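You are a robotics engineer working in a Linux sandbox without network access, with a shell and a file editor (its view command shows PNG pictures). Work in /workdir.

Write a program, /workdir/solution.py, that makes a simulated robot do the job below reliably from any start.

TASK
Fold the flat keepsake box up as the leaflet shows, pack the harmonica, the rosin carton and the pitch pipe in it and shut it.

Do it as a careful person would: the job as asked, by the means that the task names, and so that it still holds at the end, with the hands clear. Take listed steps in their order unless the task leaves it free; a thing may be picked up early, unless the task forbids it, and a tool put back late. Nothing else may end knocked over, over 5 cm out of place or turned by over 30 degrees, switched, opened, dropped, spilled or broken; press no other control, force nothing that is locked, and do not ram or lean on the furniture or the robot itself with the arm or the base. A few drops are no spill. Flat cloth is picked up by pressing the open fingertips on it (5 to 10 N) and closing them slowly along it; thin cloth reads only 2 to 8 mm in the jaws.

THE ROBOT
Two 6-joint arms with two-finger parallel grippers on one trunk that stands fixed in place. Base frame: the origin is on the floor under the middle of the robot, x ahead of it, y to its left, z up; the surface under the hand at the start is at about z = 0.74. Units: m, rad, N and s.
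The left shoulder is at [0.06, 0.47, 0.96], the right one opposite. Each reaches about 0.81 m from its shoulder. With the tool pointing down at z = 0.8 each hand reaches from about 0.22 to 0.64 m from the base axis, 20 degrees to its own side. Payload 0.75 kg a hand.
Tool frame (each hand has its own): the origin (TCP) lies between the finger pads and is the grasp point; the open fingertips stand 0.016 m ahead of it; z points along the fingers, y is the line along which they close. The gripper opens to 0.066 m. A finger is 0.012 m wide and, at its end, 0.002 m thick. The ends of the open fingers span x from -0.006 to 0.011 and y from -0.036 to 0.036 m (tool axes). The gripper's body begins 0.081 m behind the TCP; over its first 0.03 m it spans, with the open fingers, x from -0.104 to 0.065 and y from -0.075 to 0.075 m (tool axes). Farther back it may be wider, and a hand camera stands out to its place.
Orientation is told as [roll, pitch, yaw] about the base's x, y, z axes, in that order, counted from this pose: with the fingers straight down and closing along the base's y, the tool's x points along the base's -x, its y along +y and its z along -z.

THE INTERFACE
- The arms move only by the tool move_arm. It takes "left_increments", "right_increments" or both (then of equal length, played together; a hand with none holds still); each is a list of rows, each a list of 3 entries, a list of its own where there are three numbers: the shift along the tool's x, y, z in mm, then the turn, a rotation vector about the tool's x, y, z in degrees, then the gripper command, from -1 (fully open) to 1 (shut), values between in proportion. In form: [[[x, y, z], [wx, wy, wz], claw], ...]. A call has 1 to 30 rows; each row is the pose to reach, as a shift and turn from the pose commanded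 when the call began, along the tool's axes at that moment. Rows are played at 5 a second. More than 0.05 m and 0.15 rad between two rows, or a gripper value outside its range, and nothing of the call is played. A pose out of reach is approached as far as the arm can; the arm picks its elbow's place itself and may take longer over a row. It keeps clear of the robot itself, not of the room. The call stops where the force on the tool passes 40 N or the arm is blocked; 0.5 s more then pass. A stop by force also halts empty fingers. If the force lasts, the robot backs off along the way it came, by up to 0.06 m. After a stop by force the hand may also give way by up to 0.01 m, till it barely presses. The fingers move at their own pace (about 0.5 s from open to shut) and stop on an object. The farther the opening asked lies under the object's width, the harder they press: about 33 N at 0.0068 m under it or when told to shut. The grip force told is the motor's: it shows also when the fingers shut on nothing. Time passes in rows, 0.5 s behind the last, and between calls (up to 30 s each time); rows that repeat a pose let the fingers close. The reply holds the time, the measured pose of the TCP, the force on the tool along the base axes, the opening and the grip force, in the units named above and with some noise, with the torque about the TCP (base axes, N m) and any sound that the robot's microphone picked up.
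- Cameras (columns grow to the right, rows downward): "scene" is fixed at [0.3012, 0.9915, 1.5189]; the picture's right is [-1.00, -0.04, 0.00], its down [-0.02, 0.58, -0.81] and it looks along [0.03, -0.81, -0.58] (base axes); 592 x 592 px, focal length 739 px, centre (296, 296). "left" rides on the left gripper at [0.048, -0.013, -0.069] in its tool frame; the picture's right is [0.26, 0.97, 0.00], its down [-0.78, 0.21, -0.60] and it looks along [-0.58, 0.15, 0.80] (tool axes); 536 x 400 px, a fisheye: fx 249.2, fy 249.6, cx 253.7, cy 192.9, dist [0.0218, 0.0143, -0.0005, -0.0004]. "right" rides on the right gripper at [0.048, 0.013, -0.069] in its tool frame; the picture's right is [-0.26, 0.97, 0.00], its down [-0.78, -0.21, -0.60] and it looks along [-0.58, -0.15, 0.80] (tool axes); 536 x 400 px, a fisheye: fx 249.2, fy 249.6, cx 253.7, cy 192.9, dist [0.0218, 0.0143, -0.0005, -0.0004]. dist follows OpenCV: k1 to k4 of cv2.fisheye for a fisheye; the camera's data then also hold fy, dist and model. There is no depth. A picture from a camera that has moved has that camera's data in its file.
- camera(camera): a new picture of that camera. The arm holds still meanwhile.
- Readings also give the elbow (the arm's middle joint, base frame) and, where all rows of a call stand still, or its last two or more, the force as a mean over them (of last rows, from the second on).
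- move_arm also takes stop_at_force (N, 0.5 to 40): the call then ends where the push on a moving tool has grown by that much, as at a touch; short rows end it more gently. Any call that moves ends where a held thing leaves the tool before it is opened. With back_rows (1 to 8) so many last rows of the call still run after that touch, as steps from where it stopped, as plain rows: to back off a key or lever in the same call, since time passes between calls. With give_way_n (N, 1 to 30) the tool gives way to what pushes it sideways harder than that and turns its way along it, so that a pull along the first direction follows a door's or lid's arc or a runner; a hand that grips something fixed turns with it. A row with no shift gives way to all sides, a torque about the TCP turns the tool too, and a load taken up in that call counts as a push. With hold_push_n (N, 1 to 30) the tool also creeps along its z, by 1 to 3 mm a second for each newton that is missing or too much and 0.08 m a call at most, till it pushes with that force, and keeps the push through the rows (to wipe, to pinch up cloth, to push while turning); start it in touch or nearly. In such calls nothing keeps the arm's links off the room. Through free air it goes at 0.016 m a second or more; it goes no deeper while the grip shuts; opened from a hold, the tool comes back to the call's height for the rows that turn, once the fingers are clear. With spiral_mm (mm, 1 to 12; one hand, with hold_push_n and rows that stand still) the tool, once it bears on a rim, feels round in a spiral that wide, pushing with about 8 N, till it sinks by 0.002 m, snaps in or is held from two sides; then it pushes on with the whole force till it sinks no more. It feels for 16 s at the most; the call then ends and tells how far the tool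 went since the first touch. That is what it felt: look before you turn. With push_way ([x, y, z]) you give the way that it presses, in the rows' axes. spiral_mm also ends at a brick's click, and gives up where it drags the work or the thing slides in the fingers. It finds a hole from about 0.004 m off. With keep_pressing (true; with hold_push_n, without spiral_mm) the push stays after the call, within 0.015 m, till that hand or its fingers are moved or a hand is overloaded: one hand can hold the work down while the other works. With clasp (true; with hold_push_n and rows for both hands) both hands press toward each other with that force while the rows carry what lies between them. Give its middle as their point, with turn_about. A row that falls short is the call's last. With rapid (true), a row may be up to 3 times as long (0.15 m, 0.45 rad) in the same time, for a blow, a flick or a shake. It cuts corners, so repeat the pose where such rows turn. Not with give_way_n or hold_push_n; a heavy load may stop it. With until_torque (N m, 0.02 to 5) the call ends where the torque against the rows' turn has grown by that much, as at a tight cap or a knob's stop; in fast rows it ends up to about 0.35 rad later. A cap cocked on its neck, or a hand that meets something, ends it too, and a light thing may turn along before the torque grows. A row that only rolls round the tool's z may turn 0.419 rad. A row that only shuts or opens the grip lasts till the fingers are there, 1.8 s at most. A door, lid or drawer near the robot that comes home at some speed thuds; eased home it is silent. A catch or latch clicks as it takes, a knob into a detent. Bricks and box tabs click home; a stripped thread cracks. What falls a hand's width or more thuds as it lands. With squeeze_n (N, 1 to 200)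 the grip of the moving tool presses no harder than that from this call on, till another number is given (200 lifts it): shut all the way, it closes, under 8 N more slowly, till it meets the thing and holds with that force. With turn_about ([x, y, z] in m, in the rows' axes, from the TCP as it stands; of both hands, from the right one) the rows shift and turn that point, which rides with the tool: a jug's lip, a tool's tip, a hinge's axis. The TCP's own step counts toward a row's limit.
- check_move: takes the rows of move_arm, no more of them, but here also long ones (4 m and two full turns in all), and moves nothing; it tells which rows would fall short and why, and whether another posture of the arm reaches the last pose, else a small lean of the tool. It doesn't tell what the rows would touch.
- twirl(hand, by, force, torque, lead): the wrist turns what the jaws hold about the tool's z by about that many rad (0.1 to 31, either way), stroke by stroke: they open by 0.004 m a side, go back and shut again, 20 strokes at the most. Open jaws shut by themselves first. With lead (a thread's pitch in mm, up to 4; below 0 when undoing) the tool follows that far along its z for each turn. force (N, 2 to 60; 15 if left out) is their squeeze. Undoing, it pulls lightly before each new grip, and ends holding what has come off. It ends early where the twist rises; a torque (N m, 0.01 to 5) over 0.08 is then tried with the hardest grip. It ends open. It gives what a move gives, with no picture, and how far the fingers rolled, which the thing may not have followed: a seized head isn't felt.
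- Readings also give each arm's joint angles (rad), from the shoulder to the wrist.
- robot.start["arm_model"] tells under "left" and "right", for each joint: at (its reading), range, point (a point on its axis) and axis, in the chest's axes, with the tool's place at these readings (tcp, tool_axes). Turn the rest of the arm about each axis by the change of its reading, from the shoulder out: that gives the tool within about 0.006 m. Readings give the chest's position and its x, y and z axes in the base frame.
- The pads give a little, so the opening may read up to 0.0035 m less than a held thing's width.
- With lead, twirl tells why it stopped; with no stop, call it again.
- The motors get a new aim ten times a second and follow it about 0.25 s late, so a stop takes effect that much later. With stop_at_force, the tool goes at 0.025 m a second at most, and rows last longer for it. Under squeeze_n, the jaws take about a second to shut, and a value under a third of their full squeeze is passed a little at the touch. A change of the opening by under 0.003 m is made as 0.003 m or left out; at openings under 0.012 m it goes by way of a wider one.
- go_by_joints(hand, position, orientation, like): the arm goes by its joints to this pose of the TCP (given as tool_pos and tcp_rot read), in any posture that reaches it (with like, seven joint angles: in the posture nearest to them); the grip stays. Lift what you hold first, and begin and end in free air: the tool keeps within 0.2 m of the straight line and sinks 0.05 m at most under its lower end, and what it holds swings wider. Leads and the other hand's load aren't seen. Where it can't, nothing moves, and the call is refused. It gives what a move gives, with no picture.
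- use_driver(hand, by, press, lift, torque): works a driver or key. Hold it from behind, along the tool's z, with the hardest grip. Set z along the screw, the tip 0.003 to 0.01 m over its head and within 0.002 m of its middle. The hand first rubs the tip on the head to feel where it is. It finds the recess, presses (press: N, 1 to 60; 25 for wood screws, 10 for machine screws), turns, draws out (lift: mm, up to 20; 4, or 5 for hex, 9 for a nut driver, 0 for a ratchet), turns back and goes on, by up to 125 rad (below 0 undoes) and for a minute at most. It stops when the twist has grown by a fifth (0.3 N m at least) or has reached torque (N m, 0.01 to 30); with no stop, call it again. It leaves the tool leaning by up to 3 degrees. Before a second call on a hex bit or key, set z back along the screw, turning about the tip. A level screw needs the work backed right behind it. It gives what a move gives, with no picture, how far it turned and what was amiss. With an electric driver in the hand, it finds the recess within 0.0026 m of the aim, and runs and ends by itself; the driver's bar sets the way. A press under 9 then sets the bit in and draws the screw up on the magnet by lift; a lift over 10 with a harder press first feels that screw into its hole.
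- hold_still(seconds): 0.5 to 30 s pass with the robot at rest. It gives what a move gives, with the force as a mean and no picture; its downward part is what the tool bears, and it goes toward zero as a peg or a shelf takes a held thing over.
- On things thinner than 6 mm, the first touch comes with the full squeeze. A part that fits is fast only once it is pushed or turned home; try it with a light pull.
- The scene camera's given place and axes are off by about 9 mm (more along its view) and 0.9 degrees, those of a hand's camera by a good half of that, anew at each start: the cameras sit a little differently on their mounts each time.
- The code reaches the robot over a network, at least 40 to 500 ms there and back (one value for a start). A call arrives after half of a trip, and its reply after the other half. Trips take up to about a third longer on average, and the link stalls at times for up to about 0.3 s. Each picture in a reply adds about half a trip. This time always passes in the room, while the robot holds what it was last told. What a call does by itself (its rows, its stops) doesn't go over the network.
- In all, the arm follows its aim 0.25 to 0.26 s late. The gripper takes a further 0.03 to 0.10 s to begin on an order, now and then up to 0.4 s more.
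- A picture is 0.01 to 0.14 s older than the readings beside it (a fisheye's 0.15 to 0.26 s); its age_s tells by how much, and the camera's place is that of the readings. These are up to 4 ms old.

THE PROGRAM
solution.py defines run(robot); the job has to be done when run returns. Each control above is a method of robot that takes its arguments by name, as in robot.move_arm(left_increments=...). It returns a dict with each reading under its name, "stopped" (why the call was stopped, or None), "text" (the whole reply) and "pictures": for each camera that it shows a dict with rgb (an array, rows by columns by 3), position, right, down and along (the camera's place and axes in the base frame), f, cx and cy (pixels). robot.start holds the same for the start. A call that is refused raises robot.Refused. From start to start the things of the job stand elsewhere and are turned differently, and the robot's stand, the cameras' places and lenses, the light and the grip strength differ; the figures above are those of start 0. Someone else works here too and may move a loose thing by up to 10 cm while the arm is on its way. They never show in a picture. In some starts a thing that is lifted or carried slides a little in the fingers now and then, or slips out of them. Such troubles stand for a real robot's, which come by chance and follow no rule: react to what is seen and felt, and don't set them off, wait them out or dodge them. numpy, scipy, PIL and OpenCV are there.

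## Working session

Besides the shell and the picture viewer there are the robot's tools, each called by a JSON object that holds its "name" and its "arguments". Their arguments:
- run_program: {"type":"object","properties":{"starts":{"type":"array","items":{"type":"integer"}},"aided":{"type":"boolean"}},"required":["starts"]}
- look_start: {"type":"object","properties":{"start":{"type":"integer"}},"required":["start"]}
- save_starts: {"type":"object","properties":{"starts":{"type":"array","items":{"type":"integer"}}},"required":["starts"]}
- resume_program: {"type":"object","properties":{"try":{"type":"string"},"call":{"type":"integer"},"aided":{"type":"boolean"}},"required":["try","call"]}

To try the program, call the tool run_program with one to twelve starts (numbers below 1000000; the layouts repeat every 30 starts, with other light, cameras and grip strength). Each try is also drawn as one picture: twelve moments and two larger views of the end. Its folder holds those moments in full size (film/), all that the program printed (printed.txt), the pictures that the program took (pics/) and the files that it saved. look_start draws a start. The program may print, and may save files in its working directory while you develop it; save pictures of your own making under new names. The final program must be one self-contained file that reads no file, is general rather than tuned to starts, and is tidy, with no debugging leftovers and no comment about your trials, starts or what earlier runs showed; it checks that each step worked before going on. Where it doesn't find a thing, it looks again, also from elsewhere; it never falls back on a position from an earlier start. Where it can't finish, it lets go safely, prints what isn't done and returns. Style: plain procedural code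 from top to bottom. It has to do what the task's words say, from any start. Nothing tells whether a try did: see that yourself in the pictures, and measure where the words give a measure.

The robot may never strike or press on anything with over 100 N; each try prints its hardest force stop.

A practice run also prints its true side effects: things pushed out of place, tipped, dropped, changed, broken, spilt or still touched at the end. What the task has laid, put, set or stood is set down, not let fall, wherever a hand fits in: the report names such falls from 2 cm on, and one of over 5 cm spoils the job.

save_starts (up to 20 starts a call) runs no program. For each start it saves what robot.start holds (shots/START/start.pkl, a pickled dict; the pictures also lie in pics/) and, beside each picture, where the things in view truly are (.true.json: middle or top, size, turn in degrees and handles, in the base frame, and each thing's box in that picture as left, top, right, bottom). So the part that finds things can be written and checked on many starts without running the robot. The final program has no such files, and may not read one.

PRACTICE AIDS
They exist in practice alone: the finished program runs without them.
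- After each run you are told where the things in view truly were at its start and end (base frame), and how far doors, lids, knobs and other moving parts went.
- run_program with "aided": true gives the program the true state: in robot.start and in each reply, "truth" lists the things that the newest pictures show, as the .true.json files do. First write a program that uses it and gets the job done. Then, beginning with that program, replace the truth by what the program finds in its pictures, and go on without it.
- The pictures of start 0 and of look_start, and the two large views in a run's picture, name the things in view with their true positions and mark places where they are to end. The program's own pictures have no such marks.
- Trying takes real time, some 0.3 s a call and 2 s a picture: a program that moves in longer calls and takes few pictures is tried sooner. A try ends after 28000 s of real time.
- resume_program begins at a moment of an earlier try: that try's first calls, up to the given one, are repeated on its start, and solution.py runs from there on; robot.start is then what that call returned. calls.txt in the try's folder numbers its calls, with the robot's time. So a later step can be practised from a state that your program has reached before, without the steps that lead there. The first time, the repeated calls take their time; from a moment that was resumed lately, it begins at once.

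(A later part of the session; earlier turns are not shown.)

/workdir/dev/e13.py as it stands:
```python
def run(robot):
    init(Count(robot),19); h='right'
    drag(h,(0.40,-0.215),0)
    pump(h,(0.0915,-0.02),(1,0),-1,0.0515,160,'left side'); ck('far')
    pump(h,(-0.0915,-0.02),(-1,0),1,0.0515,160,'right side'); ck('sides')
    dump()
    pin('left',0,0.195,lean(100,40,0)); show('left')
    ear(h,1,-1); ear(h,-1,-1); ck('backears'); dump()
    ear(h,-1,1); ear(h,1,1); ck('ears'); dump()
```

```bash
cd /workdir && ls dev runs | head -100 && wc -l dev/lib2.py dev/prim.py dev/e13.py && cat dev/lib2.py
```

```text
dev:
avg.npy
calib.py
calres.pkl
dry.py
e1.py
e10.py
e11.py
e12.py
e13.py
e2.py
e3.py
e4.py
e5.py
e6.py
e7.py
e8.py
e9.py
finger.py
kin.py
lib0.py
lib1.py
lib2.py
mont.py
outline.py
prim.py
rect.py

runs:
003_start0
004_start0
005_start19
006_start16
006_start19
007_start19
008_start19
009_start19
010_start19
011_start19
012_start19
013_start19
014_start19
015_start19
016_start19
017_start19
018_start19
019_start19
020_start19
  123 dev/lib2.py
   87 dev/prim.py
    9 dev/e13.py
  219 total
import numpy as np, cv2, pickle, json, os, time
from scipy.spatial.transform import Rotation as Rot
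np.set_printoptions(suppress=True, precision=1, linewidth=200)
R0 = np.diag([-1.0, 1.0, -1.0]); J=[0,1,3,4,5,6]; HANDS=('left','right')
DEAD=np.array([2.0,12.6,7.0,3.0,3.5,3.5])/1000; SAG=np.array([0,35,18,40,10,0])/1000
S = {}
KP=np.array([86,340,290,22,75,20.])
def rv(w):
    t=np.linalg.norm(w)
    if t<1e-12: return np.eye(3)
    k=w/t; K=np.array([[0,-k[2],k[1]],[k[2],0,-k[0]],[-k[1],k[0],0]]); return np.eye(3)+np.sin(t)*K+(1-np.cos(t))*K@K
def rot(axis, deg):
    a = {'x':[1,0,0],'y':[0,1,0],'z':[0,0,1]}[axis] if isinstance(axis,str) else np.array(axis)/np.linalg.norm(axis)
    return rv(np.array(a,float)*np.radians(deg))
def logr(R): return Rot.from_matrix(R).as_rotvec()
def lean(az,tilt,yaw): return rot([-np.sin(np.radians(az)),np.cos(np.radians(az)),0],tilt)@rot('z',yaw)@R0
def model(m):
    o=np.array([0,0,0.96]); ax=np.array(m['axis'])[J]; ax/=np.linalg.norm(ax,axis=1)[:,None]
    return dict(at=np.array(m['at'])[J],pt=np.array(m['point'])[J]+o,ax=ax,tcp=np.array(m['tcp'])+o,R=Rot.from_matrix(np.array(m['tool_axes']).T).as_matrix(),rng=np.array(m['range'])[J])
def fk(m,q):
    R=np.eye(3); t=np.zeros(3); A=[];P=[]
    for i in range(6):
        A.append(R@m['ax'][i]); P.append(R@m['pt'][i]+t)
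        Ri=rv(m['ax'][i]*(q[i]-m['at'][i])); t=t+R@(m['pt'][i]-Ri@m['pt'][i]); R=R@Ri
    p=R@m['tcp']+t; A=np.array(A);P=np.array(P)
    return p,R@m['R'],np.vstack([np.cross(A,p-P).T,A.T])
def ik(m,p,R,q):
    q=np.array(q,float)
    for i in range(40):
        pp,RR,Jc=fk(m,q); e=np.r_[p-pp,logr(R@RR.T)]
        if np.abs(e).max()<1e-5: break
        d=np.linalg.solve(Jc.T@Jc+1e-6*np.eye(6),Jc.T@e); q+=d*min(1,0.3/np.abs(d).max())
    return q,np.abs(e).max()<1e-4 and (q>m['rng'][:,0]+0.03).all() and (q<m['rng'][:,1]-0.03).all() and q[2]>0.4
def read_pose(r, h): return np.array(r[h+'_tool_pos'],float), Rot.from_euler('xyz', r[h+'_tcp_rot']).as_matrix() @ R0
CAL={(0.386,'right'):([-0.7,-0.3,0.2,3.8,-1.3,-2.2],[1,-5.9,-1.9],-0.7),(0.386,'left'):([-2.3,-0.3,-0.1,5.7,0.3,0.8],[-5,0,0.1],-0.8),
     (0.344,'right'):([0.5,-0.4,0.4,-0.3,-1.4,-0.6],[-0.3,-2.7,-3.1],-0.6),(0.344,'left'):([-0.3,0.3,-0.1,0.7,0.1,0.2],[-1.3,0.3,2.2],-0.2)}
def init(robot,start):
    S['robot']=robot; S['log']=[]; S['last']=robot.start
    st=pickle.load(open('/workdir/shots/%d/start.pkl'%start,'rb')); key={19:0.386,16:0.344}[start]
    for h in HANDS:
        m=model(st['arm_model'][h]); c=CAL[key,h]
        a=S[h]=dict(m=m,dq=np.radians(c[0]),base=np.array(c[1])/1000,side=np.zeros(6),bias=np.zeros(6),g=-1.0)
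        a['q']=ik(m,*read_pose(robot.start,h),m['at'])[0]; a['qd']=a['q'].copy()
        p=np.array(robot.start[h+'_tool_pos']); a['cmd']=(p+[0,0,0.007],R0.copy()); a['aim']=true_pose(h)
def true_pose(h):
    a=S[h]; p,R,_=fk(a['m'],a['q']+a['dq']); return p+a['base'],R
def interp(a,b,t): return a[0]+(b[0]-a[0])*t, rv(logr(b[1]@a[1].T)*t)@a[1]
def play(paths, free=False, **kw):
    n=max(len(v) for v in paths.values()); plan={}
    for h,v in paths.items():
        a=S[h]; out=[]; q=a['qd']; side=a['side'].copy(); last=a['cmd']
        for row in list(v)+[v[-1]]*(n-len(v)):
            p,R,g=row[:3]; F=np.array(row[3] if len(row)>3 else [0,0,0.])
            qn,ok=ik(a['m'],p-a['base'],R,q+a['dq']); qn=qn-a['dq']
            if not ok: raise Exception('unreachable %s %s %s'%(h,p*1000,qn))
            side=np.clip(side+(qn-q)/0.0007,-1,1); q=qn
            Jc=fk(a['m'],q)[2]; e=(Jc[:3].T@F+Jc[3:].T@np.cross(R@TIP,F))/KP
            side=np.clip(side+(e-a.get('e',0*e))/0.002,-1,1); a['e']=e
            pc,Rc,_=fk(a['m'],q+e+side*DEAD+SAG*Jc[2]+a['bias']); out.append((pc,Rc,g,q,side,(p,R)))
        plan[h]=out
    fine={h:[] for h in plan}
    for i in range(n):
        prev={h:(plan[h][i-1][:2] if i else S[h]['cmd']) for h in plan}
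        k=int(max(max(np.linalg.norm(plan[h][i][0]-prev[h][0])/0.045,np.linalg.norm(logr(plan[h][i][1]@prev[h][1].T))/0.14) for h in plan))+1
        for h in plan: fine[h]+=[interp(prev[h],plan[h][i],(j+1)/k)+plan[h][i][2:] for j in range(k)]
    plan=fine; n=len(fine[h])
    for i in range(0,n,30):
        args={}
        for h,v in plan.items():
            p0,Rr=S[h]['cmd']
            args[h+'_increments']=[[(Rr.T@(x[0]-p0)*1000).tolist(), np.degrees(logr(Rr.T@x[1])).tolist(), float(x[2])] for x in v[i:i+30]]
        r=S['robot'].move_arm(**args,**kw); S['last']=r
        for h in HANDS: S[h]['q']=ik(S[h]['m'],*read_pose(r,h),np.array(r[h+'_joint angles'])[J])[0]
        for h,v in plan.items():
            x=v[i:i+30][-1]; S[h].update(cmd=x[:2],g=x[2],qd=x[3],side=x[4],aim=x[5])
        if 'out of reach' in r['text']: raise Exception([l for l in r['text'].split('\n') if 'out of reach' in l])
        if r['stopped']:
            print('STOPPED',r['stopped'])
            for h in plan: S[h].update(cmd=read_pose(r,h),qd=S[h]['q'].copy(),aim=true_pose(h))
            break
    if 'sound' in r['text']: print([l for l in r['text'].split('\n') if 'sound' in l])
    if free:
        for h in plan:
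            a=S[h]; a['bias']+=np.where(abs(a['side'])>0.99,a['qd']-a['q'],0)*0.8; a['qd']=a['q'].copy()
    return r
def line(a,b,g,step=0.025,turn=0.1):
    n=int(np.ceil(max(np.linalg.norm(b[0]-a[0])/step, np.linalg.norm(logr(b[1]@a[1].T))/turn,1)))
    return [interp(a,b,(i+1)/n)+(g,) for i in range(n)]
TIP=np.array([0.0037,0,0.016])
def path(h,ways,g=None,tip=TIP,step=0.025):
    a=S[h]; cur=(a['aim'][0]+a['aim'][1]@tip,a['aim'][1]); out=[]; g=a['g'] if g is None else g
    for w in ways:
        nxt=(np.array(w[0],float),cur[1] if w[1] is None else w[1]); g=w[2] if len(w)>2 else g
        out+=line(cur,nxt,g,step); cur=nxt
    return [(p-R@tip,R,g) for p,R,g in out]
def go(h,p,R=None,g=None,tip=TIP,step=0.025,hold=0,free=False,**kw):
    pa=path(h,[(p,R)],g,tip,step); return play({h:pa+[pa[-1]]*hold},free,**kw)
def settle(h,n=2):
    for i in range(n): play({h:[S[h]['aim']+(S[h]['g'],)]*2},True)
def show(h,tag=''):
    p,R=true_pose(h); a=S[h]; r=S['last']
    print(tag,h[0],'err',(p-a['aim'][0])*1000,np.degrees(logr(R@a['aim'][1].T)),'F',r[h+'_ft_force'],'w',r[h+'_grip_width'])
def truth(r=None):
    return {x['name'].replace('flat keepsake box ',''):x for x in (r or S['last']).get('truth',[])}
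def snap(c):
    r=S['robot'].camera(camera=c); r['reading']=S['last']; r['true']={h:true_pose(h) for h in HANDS}; S['log'].append(r); return r
def angles(r=None):
    t=truth(r); b=t.get('flat keepsake box',{})
    return ' '.join('%s=%.0f'%(''.join(w[0] for w in k.split()) if ' ' in k else k,v['now']) for k,v in sorted(t.items()) if abs(v.get('now',0))>0.5)+' | %s %s %s'%(b.get('centre'),b.get('yaw'),b.get('tilt'))
def dump(): pickle.dump(S['log'],open('log.pkl','wb'))

def press(h,N,n=4,d=(0,0,-1)):
    a=S[h]; return play({h:[a['aim']+(a['g'],np.array(d)*N*(i+1)/n) for i in range(n)]})
def say(*a):
    with open('notes.txt','a') as f: print(*a,file=f)
def tippos(h,tip=TIP): p,R=true_pose(h); return p+R@tip
EZ=np.array([0,0,1.])
def frame():
    b=truth()['flat keepsake box']; c=np.array(b['centre']); th=b['yaw']-180; c[2]=0.74
    return (lambda u,v,z: c+rot('z',th)@[u,v,z]),th
def down(y): return np.array([np.cross(y,-EZ),y,-EZ]).T
def width(h): return S['last'][h+'_grip_width']
def stay(h,g,n=3,F=(0,0,0),**kw): return play({h:[S[h]['aim']+(g,np.array(F,float))]*n},**kw)
```

```bash
cd /workdir && cat dev/prim.py dev/e13.py; cat dev/dry.py
```

```text
def claw(w): return float(np.clip(1-w/0.033,-1,1))
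def tipat(s,w): return np.array([0.0037,s*w/2,0.016])
def ang(name): return truth().get(name,{}).get('now',np.nan)
def ff(h): return S['last'][h+'_finger_force']
def liftoff(h,dz=0.08):
    go(h,tippos(h)+[0,0,0.008],step=0.003); go(h,tippos(h)+[0,0,dz])
def drag(h,c1,th1,at=(0,-0.04),N=16):
    B,th=frame(); R=lambda t: down(rot('z',t)@[0,1,0]); P=B(*at,0.003)
    go(h,P+[0,0,0.08],R(th),g=-1,free=True); go(h,P+[0,0,0.012],free=True); settle(h,1); go(h,P,step=0.004); press(h,N)
    P0=tippos(h); P1=np.r_[c1,0.743]+rot('z',th1)@[*at,0]+(P0-P)*[1,1,0]; d=P1-P; L=np.linalg.norm(d); n=int(max(L/0.012,abs(th1-th)/3,2))+1
    F=-EZ*N+d/L*0.35*N
    play({h:[(P+d*k-R(th+(th1-th)*k)@TIP,R(th+(th1-th)*k),-1,F) for k in np.linspace(0,1,n+1)]}); show(h,'drag'); print(angles())
    liftoff(h); print(angles(snap(h)))
def pump(h,hinge,nrm,s,W,amax,name):
    B,th=frame(); P=B(*hinge,0.003); n=rot('z',th)@[*nrm,0]
    RR=lambda t: rot(np.cross(n,EZ),t)@down(s*n)
    row=lambda Q,t,w,N,g=None: (Q+EZ*0.002*np.sin(np.radians(max(t,0)))-RR(t)@tipat(-s,w),RR(t),claw(w) if g is None else g,-EZ*N)
    rel=lambda: (tippos(h,tipat(-s,width(h)))-frame()[0](*hinge,0.003))@n*1000
    w=wo=min(0.066,W+0.0145); out=tipat(s,w); E=P+n*(W+0.007); E[2]=0.74; t=-5.5; N=22
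    go(h,E+[0,0,0.08],RR(t),g=claw(w),tip=out,free=True); go(h,E+[0,0,0.012],tip=out,free=True); settle(h,1)
    go(h,E,tip=out,step=0.004); press(h,N); z0=tippos(h,out)[2]; t=-1.8
    for i in range(6):
        play({h:[(E-RR(t)@out,RR(t),claw(w),-EZ*N)]*2}); e=(tippos(h,out)[2]-z0)*1000
        print('seat t %.1f true %.1f e %.2f'%(t,s*np.degrees(np.arcsin(true_pose(h)[1][2,1]))*-1*-1,e))
        if 0.45<e<1.4: break
        t+=0.7 if e<=0.45 else (0.9-e)/1.15
    stay(h,1,4,-EZ*N,squeeze_n=14); w=width(h)
    Q=S[h]['aim'][0]+S[h]['aim'][1]@tipat(-s,w); Q[2]=0.743; t-=(e-0.1)/1.15
    play({h:[row(Q,t,w,N,1)]*2}); print(name,'w',w,width(h),'e %.2f'%((tippos(h,tipat(s,width(h)))[2]-z0)*1000),'in %.1f'%rel())
    r=play({h:[row(Q,tt,w,N,1) for tt in np.arange(t+2,12,2)]}); print('lift',width(h),ang(name),'in %.1f'%rel())
    r=play({h:[row(Q,tt,w,N,1) for tt in np.arange(14,46.1,4)]},squeeze_n=19); print('stroke',width(h),ang(name),'in %.1f'%rel(),r[h+'_ft_force']); t=46
    if width(h)<W-0.014: print('LOST'); liftoff(h); return False
    for k in range(5):
        Q=tippos(h,tipat(-s,width(h))); Q[2]=0.743; w=width(h)
        r=play({h:[row(Q,t,x,12) for x in np.linspace(w+0.004,wo,2+int((wo-w)/0.008))]+[row(Q,t,wo,12)]+[row(Q,tt,wo,12) for tt in np.linspace(t,-1,10)]}); print('rest',ang(name),'in %.1f'%rel())
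        w=wo
        while w>0:
            ws=[max(w-0.004*i,0) for i in (1,2,3)]; w=ws[-1]
            play({h:[row(Q,0,x,14) for x in ws]},squeeze_n=14)
            if width(h)>w+0.004: break
        w=width(h); print('closed',w,ff(h),ang(name)); t=48
        if w<0.008: break
        r=play({h:[row(Q,tt,w,16,1) for tt in np.linspace(0,t,13)]}); print('stroke',width(h),ang(name),'in %.1f'%rel(),r[h+'_ft_force'])
    P=tippos(h); P[2]=0.743; up=np.array([0.0037,0,0.022])
    r=play({h:[(P-RR(tt)@up,RR(tt),1,-EZ*4) for tt in np.r_[0,0,np.linspace(4,32,8)]]},squeeze_n=30); print('pinch',width(h),ang(name),angles())
    play({h:[(P-RR(tt)@up,RR(tt),1) for tt in np.linspace(28,-10,8)]}); print('back',ang(name)); d=W-0.005; Q=P-n*d
    go(h,P+[0,0,0.004],RR(0),g=-1,hold=2); print('rest',ang(name)); inn=tipat(-s,0.066)
    go(h,Q+[0,0,0.004],tip=inn,step=0.005); go(h,Q,tip=inn); press(h,16)
    r=play({h:[row(Q,tt,0.066,16) for tt in np.linspace(3,50,12)]}); w=0.066; print('tilted',ang(name),'in %.1f'%rel())
    b=np.radians(180-amax); end=(d*np.sin(b)+0.003)/np.sin(b+np.radians(50))
    while w>end:
        ws=[max(w-0.004*i,end) for i in (1,2,3)]; w=ws[-1]
        r=play({h:[row(Q,50,x,17) for x in ws]},squeeze_n=25); print('  w %.1f %.1f f %.1f a %.1f in %.1f'%(w*1000,width(h)*1000,ff(h),ang(name),rel()),r[h+'_ft_force'])
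    play({h:[row(Q,50,x,16) for x in np.linspace(w+0.004,0.066,8)]+[row(Q,tt,0.066,10) for tt in np.linspace(46,0,10)]})
    liftoff(h); print('end',angles(snap(h))); return True

def pin(h,u,v,R,N=14):
    B,th=frame(); P=B(u,v,0.003)
    go(h,P+[0,0,0.09],R,g=1,free=True); go(h,P+[0,0,0.012],free=True); settle(h,1); go(h,P+[0,0,0.001],step=0.004); press(h,N)
def feasible(h,rows):
    a=S[h]; q=a['qd']
    for r in rows:
        q,ok=ik(a['m'],r[0],r[1],q)
        if not ok: return False
    return True
def ear(h,su,sv,bmax=157):
    B,th=frame(); name=('left' if su>0 else 'right')+(' front' if sv>0 else ' back')+' ear'; b0=ang(name); sa=np.radians(ang(name.split()[0]+' side'))
    H=B(su*(0.0915+0.04*np.cos(sa)),sv*0.0932,0.034); U=rot('z',th)@[su,0,0]; V=rot('z',th)@[0,sv,0]
    def pose(b,s,dz=0):
        d=V*np.cos(np.radians(b))-U*np.sin(np.radians(b)); return H+d*0.040+EZ*dz,down(s*np.cross(EZ,d))
    bs=np.linspace(b0,bmax,int((bmax-b0)/7)+2)
    for s in (1,-1):
        if feasible(h,path(h,[pose(b0,s,0.05)]+[pose(b,s) for b in bs])): break
    go(h,*pose(b0,s,0.05),g=claw(0.04),free=True); settle(h,1); go(h,*pose(b0,s),step=0.012); stay(h,1,3,squeeze_n=20); print(name,s,'w',width(h),angles())
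    for part in np.array_split(bs,2):
        play({h:path(h,[pose(b,s) for b in part])}); show(h); print(angles())
    play({h:path(h,[pose(b,s) for b in np.linspace(bmax,92,9)])}); stay(h,claw(0.024),2); go(h,*pose(92,s,0.05)); print('end',angles(snap(h)))
class Count:
    def __init__(s,robot,n=0): s.r=robot; s.n=n; s.start=robot.start
    def __getattr__(s,k):
        f=getattr(s.r,k)
        def g(**kw): s.n+=1; return f(**kw)
        return g
def ck(name):
    pickle.dump(({k:v for k,v in S.items() if k not in('robot','log')},S['robot'].n),open('ck_%s.pkl'%name,'wb')); print('CHECKPOINT',name,S['robot'].n)
def resume(robot,run,name):
    st,n=pickle.load(open('/workdir/runs/%s/ck_%s.pkl'%(run,name),'rb')); S.update(st); S['robot']=Count(robot,n); S['log']=[]
def run(robot):
    init(Count(robot),19); h='right'
    drag(h,(0.40,-0.215),0)
    pump(h,(0.0915,-0.02),(1,0),-1,0.0515,160,'left side'); ck('far')
    pump(h,(-0.0915,-0.02),(-1,0),1,0.0515,160,'right side'); ck('sides')
    dump()
    pin('left',0,0.195,lean(100,40,0)); show('left')
    ear(h,1,-1); ear(h,-1,-1); ck('backears'); dump()
    ear(h,-1,1); ear(h,1,1); ck('ears'); dump()
import sys,pickle,json,runpy,os,copy
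import numpy as np
from scipy.spatial.transform import Rotation as Rot
sys.path.insert(0,'/workdir/dev'); import lib2 as L
n=int(sys.argv[1]); st=pickle.load(open(f'/workdir/shots/{n}/start.pkl','rb'))
st['truth']=list({t['name']:t for c in ('scene','left','right') for t in json.load(open(f'/workdir/shots/{n}/pics/000_{c}.true.json'))['things']}.values())
class Robot:
    class Refused(Exception): pass
    start=st
    def __init__(s):
        s.r=dict(st); s.cmd={h:(np.array(st[h+'_tool_pos'])+[0,0,0.007],L.R0) for h in L.HANDS}; s.m={h:L.model(st['arm_model'][h]) for h in L.HANDS}; s.q={h:s.m[h]['at'] for h in L.HANDS}; s.n=0
    def move_arm(s,**k):
        s.r=dict(s.r); s.n+=1
        for h in L.HANDS:
            rows=k.get(h+'_increments')
            if not rows: continue
            p0,R0=s.cmd[h]; prev=s.cmd[h]; assert len(rows)<=30
            for d,w,g in rows:
                cur=(p0+R0@np.array(d)/1000,R0@L.rv(np.radians(w)))
                assert np.linalg.norm(cur[0]-prev[0])<0.05 and np.linalg.norm(L.logr(cur[1]@prev[1].T))<0.15 and -1<=g<=1,('row too long',h,cur[0]-prev[0])
                prev=cur; qc=L.ik(s.m[h],*cur,s.q[h])[0]; qc=qc-L.SAG*L.fk(s.m[h],qc)[2][2]; s.q[h]=np.clip(s.q[h],qc-L.DEAD,qc+L.DEAD)
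            s.cmd[h]=cur; p,R,_=L.fk(s.m[h],s.q[h]); s.r[h+'_tool_pos']=list(p); s.r[h+'_tcp_rot']=list(Rot.from_matrix(R@L.R0).as_euler('xyz')); s.r[h+'_joint angles']=list(np.insert(s.q[h],2,0)); s.r[h+'_grip_width']=(1-g)*0.033
        return s.r
    def camera(s,camera): return dict(s.r)
    def hold_still(s,seconds): return dict(s.r)
for t in st["truth"]:
    if t["name"]=="flat keepsake box" and len(sys.argv)>2: t["centre"]=[float(sys.argv[2]),float(sys.argv[3]),0.741]; t["yaw"]=180+float(sys.argv[4])
os.makedirs('/tmp/dry',exist_ok=True); os.chdir('/tmp/dry')
import io,contextlib
r=Robot()
with contextlib.redirect_stdout(io.StringIO()): runpy.run_path('/workdir/solution.py')['run'](r)
print('dry ok',r.n,'moves')
```

View /workdir/start0/pics/000_scene.png

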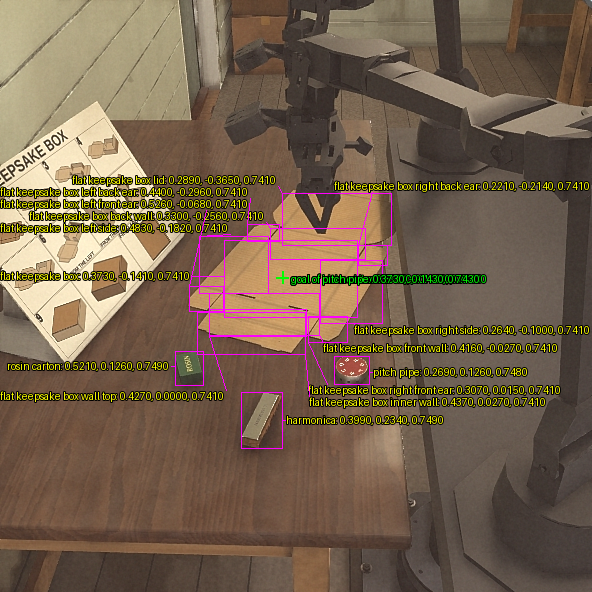

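{"name": "run_program", "arguments": {"starts": [19], "aided": true}}

```text
start 19: the program crashed; ended at 106 s after 49 calls; force stops 0; side effects: flat box inner is still touched; picture: runs/021_start19/film.png
truly, at the start (base frame, m): flat keepsake box middle [0.386, -0.026, 0.741], turned 179.0 degrees; harmonica middle [0.341, 0.387, 0.749], turned -59.0 degrees; flat keepsake box inside top [0.386, -0.027, 0.743], turned 179.0 degrees; rosin carton middle [0.276, 0.246, 0.749], turned -162.0 degrees; pitch pipe middle [0.443, 0.278, 0.748], turned 76.0 degrees; flat keepsake box right side middle [0.269, -0.023, 0.741], turned to 0.0 degrees (shut 90.0, open 0.0); flat keepsake box right front ear middle [0.272, 0.1, 0.741], turned to -0.0 degrees (shut 90.0, open 0.0); flat keepsake box front wall middle [0.389, 0.097, 0.741], turned to -0.0 degrees (shut 90.0, open 0.0); flat keepsake box wall top middle [0.39, 0.125, 0.741], turned to -0.0 degrees (shut 90.0, open 0.0); flat keepsake box inner wall middle [0.39, 0.154, 0.741], turned to 0.0 degrees (shut 90.0, open 0.0); flat keepsake box right back ear middle [0.266, -0.144, 0.741], turned to 0.0 degrees (shut 90.0, open 0.0); flat keepsake box back wall middle [0.383, -0.148, 0.741], turned to -0.0 degrees (shut 90.0, open 0.0); flat keepsake box left side middle [0.503, -0.029, 0.741], turned to 0.0 degrees (shut 90.0, open 0.0); flat keepsake box left front ear middle [0.506, 0.094, 0.741], turned to -0.0 degrees (shut 90.0, open 0.0); flat keepsake box left back ear middle [0.5, -0.15, 0.741], turned to 0.0 degrees (shut 90.0, open 0.0); flat keepsake box right lid wing middle [0.272, -0.265, 0.741], turned to 0.0 degrees (shut 90.0, open 0.0)
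truly, at the end (base frame, m): flat keepsake box middle [0.387, -0.202, 0.742], turned 177.0 degrees; harmonica middle [0.341, 0.387, 0.749], turned -59.0 degrees; flat keepsake box inside top [0.387, -0.204, 0.743], turned 177.0 degrees; rosin carton middle [0.276, 0.246, 0.749], turned -162.0 degrees; pitch pipe middle [0.443, 0.278, 0.748], turned 76.0 degrees; flat keepsake box inner wall middle [0.397, -0.023, 0.741], turned to 0.0 degrees (shut 90.0, open 0.0); flat keepsake box wall top middle [0.396, -0.051, 0.741], turned to -0.0 degrees (shut 90.0, open 0.0); flat keepsake box front wall middle [0.394, -0.08, 0.742], turned to -0.0 degrees (shut 90.0, open 0.0); flat keepsake box left back ear middle [0.497, -0.33, 0.742], turned to 0.0 degrees (shut 90.0, open 0.0); flat keepsake box left side middle [0.504, -0.208, 0.742], turned to 0.0 degrees (shut 90.0, open 0.0); flat keepsake box back wall middle [0.38, -0.324, 0.742], turned to 0.0 degrees (shut 90.0, open 0.0); flat keepsake box left front ear middle [0.511, -0.086, 0.742], turned to 0.0 degrees (shut 90.0, open 0.0); flat keepsake box right front ear middle [0.277, -0.073, 0.742], turned to 0.0 degrees (shut 90.0, open 0.0); flat keepsake box left lid wing middle [0.48, -0.45, 0.742], turned to 0.0 degrees (shut 90.0, open 0.0); flat keepsake box lid middle [0.374, -0.441, 0.741], turned to 0.0 degrees (shut 90.0, open 0.0); flat keepsake box right side middle [0.27, -0.195, 0.742], turned to 0.0 degrees (shut 90.0, open 0.0)
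truly, parts that move: flat keepsake box right side turns from 90 (shut) to 0 (open) degrees: 0 at the start, 0 to 0.6 on the way, 0 at the end; flat keepsake box right front ear turns from 90 (shut) to 0 (open) degrees: -0 at the start, -0 to -0 on the way, 0 at the end; flat keepsake box front wall turns from 90 (shut) to 0 (open) degrees: -0 at the start, -0 to 0.1 on the way, -0 at the end; flat keepsake box wall top turns from 90 (shut) to 0 (open) degrees: -0 at the start, -0 to -0 on the way, -0 at the end; flat keepsake box inner wall turns from 90 (shut) to 0 (open) degrees: 0 at the start, 0 to 0 on the way, 0 at the end; flat keepsake box right back ear turns from 90 (shut) to 0 (open) degrees: 0 at the start, 0 to 0.3 on the way, 0.3 at the end; flat keepsake box back wall turns from 90 (shut) to 0 (open) degrees: -0 at the start, -0 to -0 on the way, 0 at the end; flat keepsake box left side turns from 90 (shut) to 0 (open) degrees: 0 at the start, 0 to 0 on the way, 0 at the end
drag r err [-0.7 -1.9 -1. ] [-1.   0.2  1.3] F [5.9, 9.6, 6.0] w 0.066
 | [0.397, -0.198, 0.741] 178.0 0
 | [0.398, -0.199, 0.742] 178.0 0
seat t -1.8 true -2.4 e -0.33
seat t -1.1 true -1.4 e 1.26
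left side w 0.0616 0.0578 e -0.02 in -4.4
lift 0.0432 0.0 in -1.0
stroke 0.0 0.0 in -0.4 [1.9, -0.3, 6.1]
LOST
CHECKPOINT far 22
seat t -1.8 true -1.8 e 0.54
right side w 0.0552 0.0462 e 1.16 in 2.1
lift 0.028 -0.0 in 3.6
stroke 0.0 -0.0 in 1.1 [-8.1, -5.9, 4.0]
LOST
CHECKPOINT sides 34
 l err [-0.3  0.7  0.7] [ 0.4 -0.2 -0.3] F [3.5, -4.0, 12.0] w 0.0
left back ear -1 w 0.0  | [0.387, -0.202, 0.742] 177.0 0
 r err [0.3 2.7 0.2] [ 0.  -0.1 -0.2] F [-4.7, -1.9, -0.1] w 0.0
 | [0.387, -0.202, 0.742] 177.0 0
 r err [-0.2  2.2  2.7] [ 0.1 -0.2 -0.1] F [-12.2, -5.7, 1.8] w 0.0
 | [0.387, -0.202, 0.742] 177.0 0
end  | [0.387, -0.202, 0.742] 177.0 0
Traceback (most recent call last):
  File "solution.py", line 218, in run
    ear(h,1,-1); ear(h,-1,-1); ck('backears'); dump()
                 ~~~^^^^^^^^^
  File "solution.py", line 196, in ear
    if feasible(h,path(h,[pose(b0,s,0.05)]+[pose(b,s) for b in bs])): break
                  ~~~~^^^^^^^^^^^^^^^^^^^^^^^^^^^^^^^^^^^^^^^^^^^^^
  File "solution.py", line 94, in path
    out+=line(cur,nxt,g,step); cur=nxt
         ~~~~^^^^^^^^^^^^^^^^
  File "solution.py", line 87, in line
    n=int(np.ceil(max(np.linalg.norm(b[0]-a[0])/step, np.linalg.norm(logr(b[1]@a[1].T))/turn,1)))
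ValueError: cannot convert float NaN to integer
```

```bash
cd /workdir && for i in 4 5 6 7; do echo "== e$i"; cat dev/e$i.py | cut -c1-260; done
```

```text
== e4
def run(robot):
    init(robot,19)
    b=truth()['flat keepsake box']; c=np.array(b['centre']); th=b['yaw']-180; c[2]=0.74
    B=lambda u,v,z: c+rot('z',th)@[u,v,z]
    near=np.array([0.0037,0.033,0.016]); RR=rot('y',-22)@lean(-90+th,8,90+th)
    go('right',B(-0.152,-0.05,0.1),RR,tip=near,free=True)
    go('left',B(0.0,0.07,0.03),lean(110,30,-90),g=1,free=True); settle('left',1)
    go('left',B(0.0,0.07,0.004),step=0.008); p0=true_pose('left')[0]; press('left',16); show('left')
    r=snap('right'); print(angles(r)); c=c+(true_pose('left')[0]-p0)*[1,1,0]
    go('right',B(-0.152,-0.05,0.01),tip=near,free=True); settle('right',1); show('right')
    go('right',B(-0.152,-0.05,0.001),tip=near,step=0.004); show('right'); snap('right')
    go('right',B(-0.143,-0.05,0.001),tip=near,step=0.003); show('right'); print(angles(snap('right')))
    def row(a,N):
        a=np.radians(a); return (B(-0.0915-0.0515*np.cos(a),-0.05,0.001+0.0515*np.sin(a))-RR@near,RR,-1,N*np.array([np.cos(a),0,-np.sin(a)]))
    play({'right':[row(0,1),row(0,2),row(0,3),row(0,4)]}); show('right')
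    for a in range(2,40,3):
        r=play({'right':[row(a-2,4),row(a-1,4),row(a,4)]}); print(a,((tippos('right',near)-c)*1000),angles(r))
        if a in (8,14,20,32): print(angles(snap('right')))
    go('right',B(-0.16,-0.05,0.03),tip=near,step=0.006); print(angles(snap('right')))
    dump()
== e5
def run(robot):
    init(robot,19)
    h='right'; a=S[h]; rec=[]
    go('left',[0.3,0.35,1.0],R0)
    for P,R in (([0.3,-0.45,0.74],lean(0,0,0)),([0.55,-0.28,0.74],lean(-140,20,40))):
        P=np.array(P)
        go(h,P+[0,0,0.1],R,g=1,free=True); go(h,P+[0,0,0.02],free=True); settle(h,1)
        d=P-[0.06,-0.47,0.74]; d/=np.linalg.norm(d); t=np.cross([0,0,1],d)
        for z in (0.004,0,-0.004,-0.008,-0.012,-0.016):
            r=go(h,P+[0,0,z],step=0.004,hold=3); rec.append((a['cmd'],r))
        for o in (4,8,12,16,8,0,-4,-8,-12,-16,0):
            r=go(h,P+[0,0,-0.016]+t*o/1000,step=0.004,hold=3); rec.append((a['cmd'],r))
        go(h,P+[0,0,0.1])
    pickle.dump(rec,open('rec.pkl','wb'))
== e6
def chk(h,poses,tip=TIP):
    p0,Rr=S[h]['cmd']
    rows=[[(Rr.T@(np.array(p)-R@tip-p0)*1000).tolist(), np.degrees(logr(Rr.T@R)).tolist(), -1.0] for p,R in poses]
    try: r=S['robot'].check_move(**{h+'_increments':rows})
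    except Exception as e: return 'EXC '+str(e)
    return r['text']
def run(robot):
    init(robot,19)
    b=truth()['flat keepsake box']; c=np.array(b['centre']); th=b['yaw']-180; c[2]=0.74
    B=lambda u,v,z: c+rot('z',th)@[u,v,z]
    for y in (-0.05,-0.25):
      for az,tilt,yaw in [(0,0,0),(0,0,90),(0,0,179),(180,20,90),(180,20,0),(-90,30,90),(0,20,90),(180,40,90)]:
        for z in (0.74,0.80):
            if y<-0.1 and z>0.75: continue
            t=chk('right',[((0.36-0.008*i,y,z),lean(az,tilt,yaw)) for i in range(30)],np.array([0,0,0.016]))
            say(y,az,tilt,yaw,z,t)
    inner=np.array([0.0085,0.033,0.016])
    def RR(t): return rot('z',th)@rot('y',t)@lean(-90,25,90)
    go('right',B(0.082,-0.03,0.1),RR(3),tip=inner,free=True)
    go('right',B(0.082,-0.03,0.015),tip=inner,free=True); settle('right',1); show('right')
    go('right',B(0.082,-0.03,0.003),tip=inner,step=0.004); press('right',10); show('right'); print(angles(snap('right')))
    F=np.array([0,0,-10.])
    a=S['right']; r=play({'right':[a['aim']+(1,F)]*4},squeeze_n=5); show('right'); print(r['right_finger_force'],angles(r)); print(angles(snap('right')))
    for t in range(1,-16,-2):
        w=S['last']['right_grip_width']; tp=np.array([0.0085,w/2,0.016])
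        r=play({'right':[(B(0.083,-0.03,0.003)-RR(tt)@tp,RR(tt),1,F) for tt in (t+1,t)]}); show('right',t); print(r['right_finger_force'],angles(r))
        if t in (-3,-9,-15): print(angles(snap('right')))
    a=S['right']; r=play({'right':[a['aim']+(-1,F)]*4}); print(angles(snap('right')))
    go('right',B(0.082,-0.03,0.06),tip=inner); print(angles(snap('right')))
    dump()
== e7
def frame():
    b=truth()['flat keepsake box']; c=np.array(b['centre']); th=b['yaw']-180; c[2]=0.74
    return (lambda u,v,z: c+rot('z',th)@[u,v,z]),th
def run(robot):
    init(robot,19)
    for s,N,sq,ln in ((1,20,10,20),(-1,20,20,0)):
        B,th=frame()
        inner=np.array([0.0085,s*0.033,0.016])
        def RR(t): return rot('z',th)@rot('y',s*t)@lean(-90,ln,90)
        go('right',B(s*0.080,-0.03,0.1),RR(4),g=-1,tip=inner,free=True)
        go('right',B(s*0.080,-0.03,0.015),tip=inner,free=True); settle('right',1); show('right')
        go('right',B(s*0.080,-0.03,0.003),tip=inner,step=0.004); press('right',N); show('right'); print(angles(snap('right')))
        F=np.array([0,0,-N*1.])
        a=S['right']; r=play({'right':[a['aim']+(1,F)]*4},squeeze_n=sq); show('right'); print(r['right_finger_force'],angles(r)); print(angles(snap('right')))
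        w=S['last']['right_grip_width']; tp=np.array([0.0085,s*w/2,0.016]); P=tippos('right',tp); P[2]=0.743
        for t0,t1 in ((4,-14),(-14,-30),(-30,-44)):
            r=play({'right':[(P-RR(tt)@tp,RR(tt),1,F) for tt in np.arange(t0-2,t1-1,-2)]}); show('right',t1); print(r['right_finger_force'],angles(r))
            print(angles(snap('right')))
            if r['right_grip_width']<0.03: break
        a=S['right']; r=play({'right':[a['aim']+(a['g'],)]*2})
        r=play({'right':[a['aim']+(-1,)]*3}); print(angles(r)); print(angles(snap('right')))
        go('right',tippos('right',inner)+[0,0,0.08],tip=inner); print(angles(snap('right')))
        go('right',B(0,-0.1,0.2),lean(0,0,90)); print(angles(snap('right')))
    dump()
```

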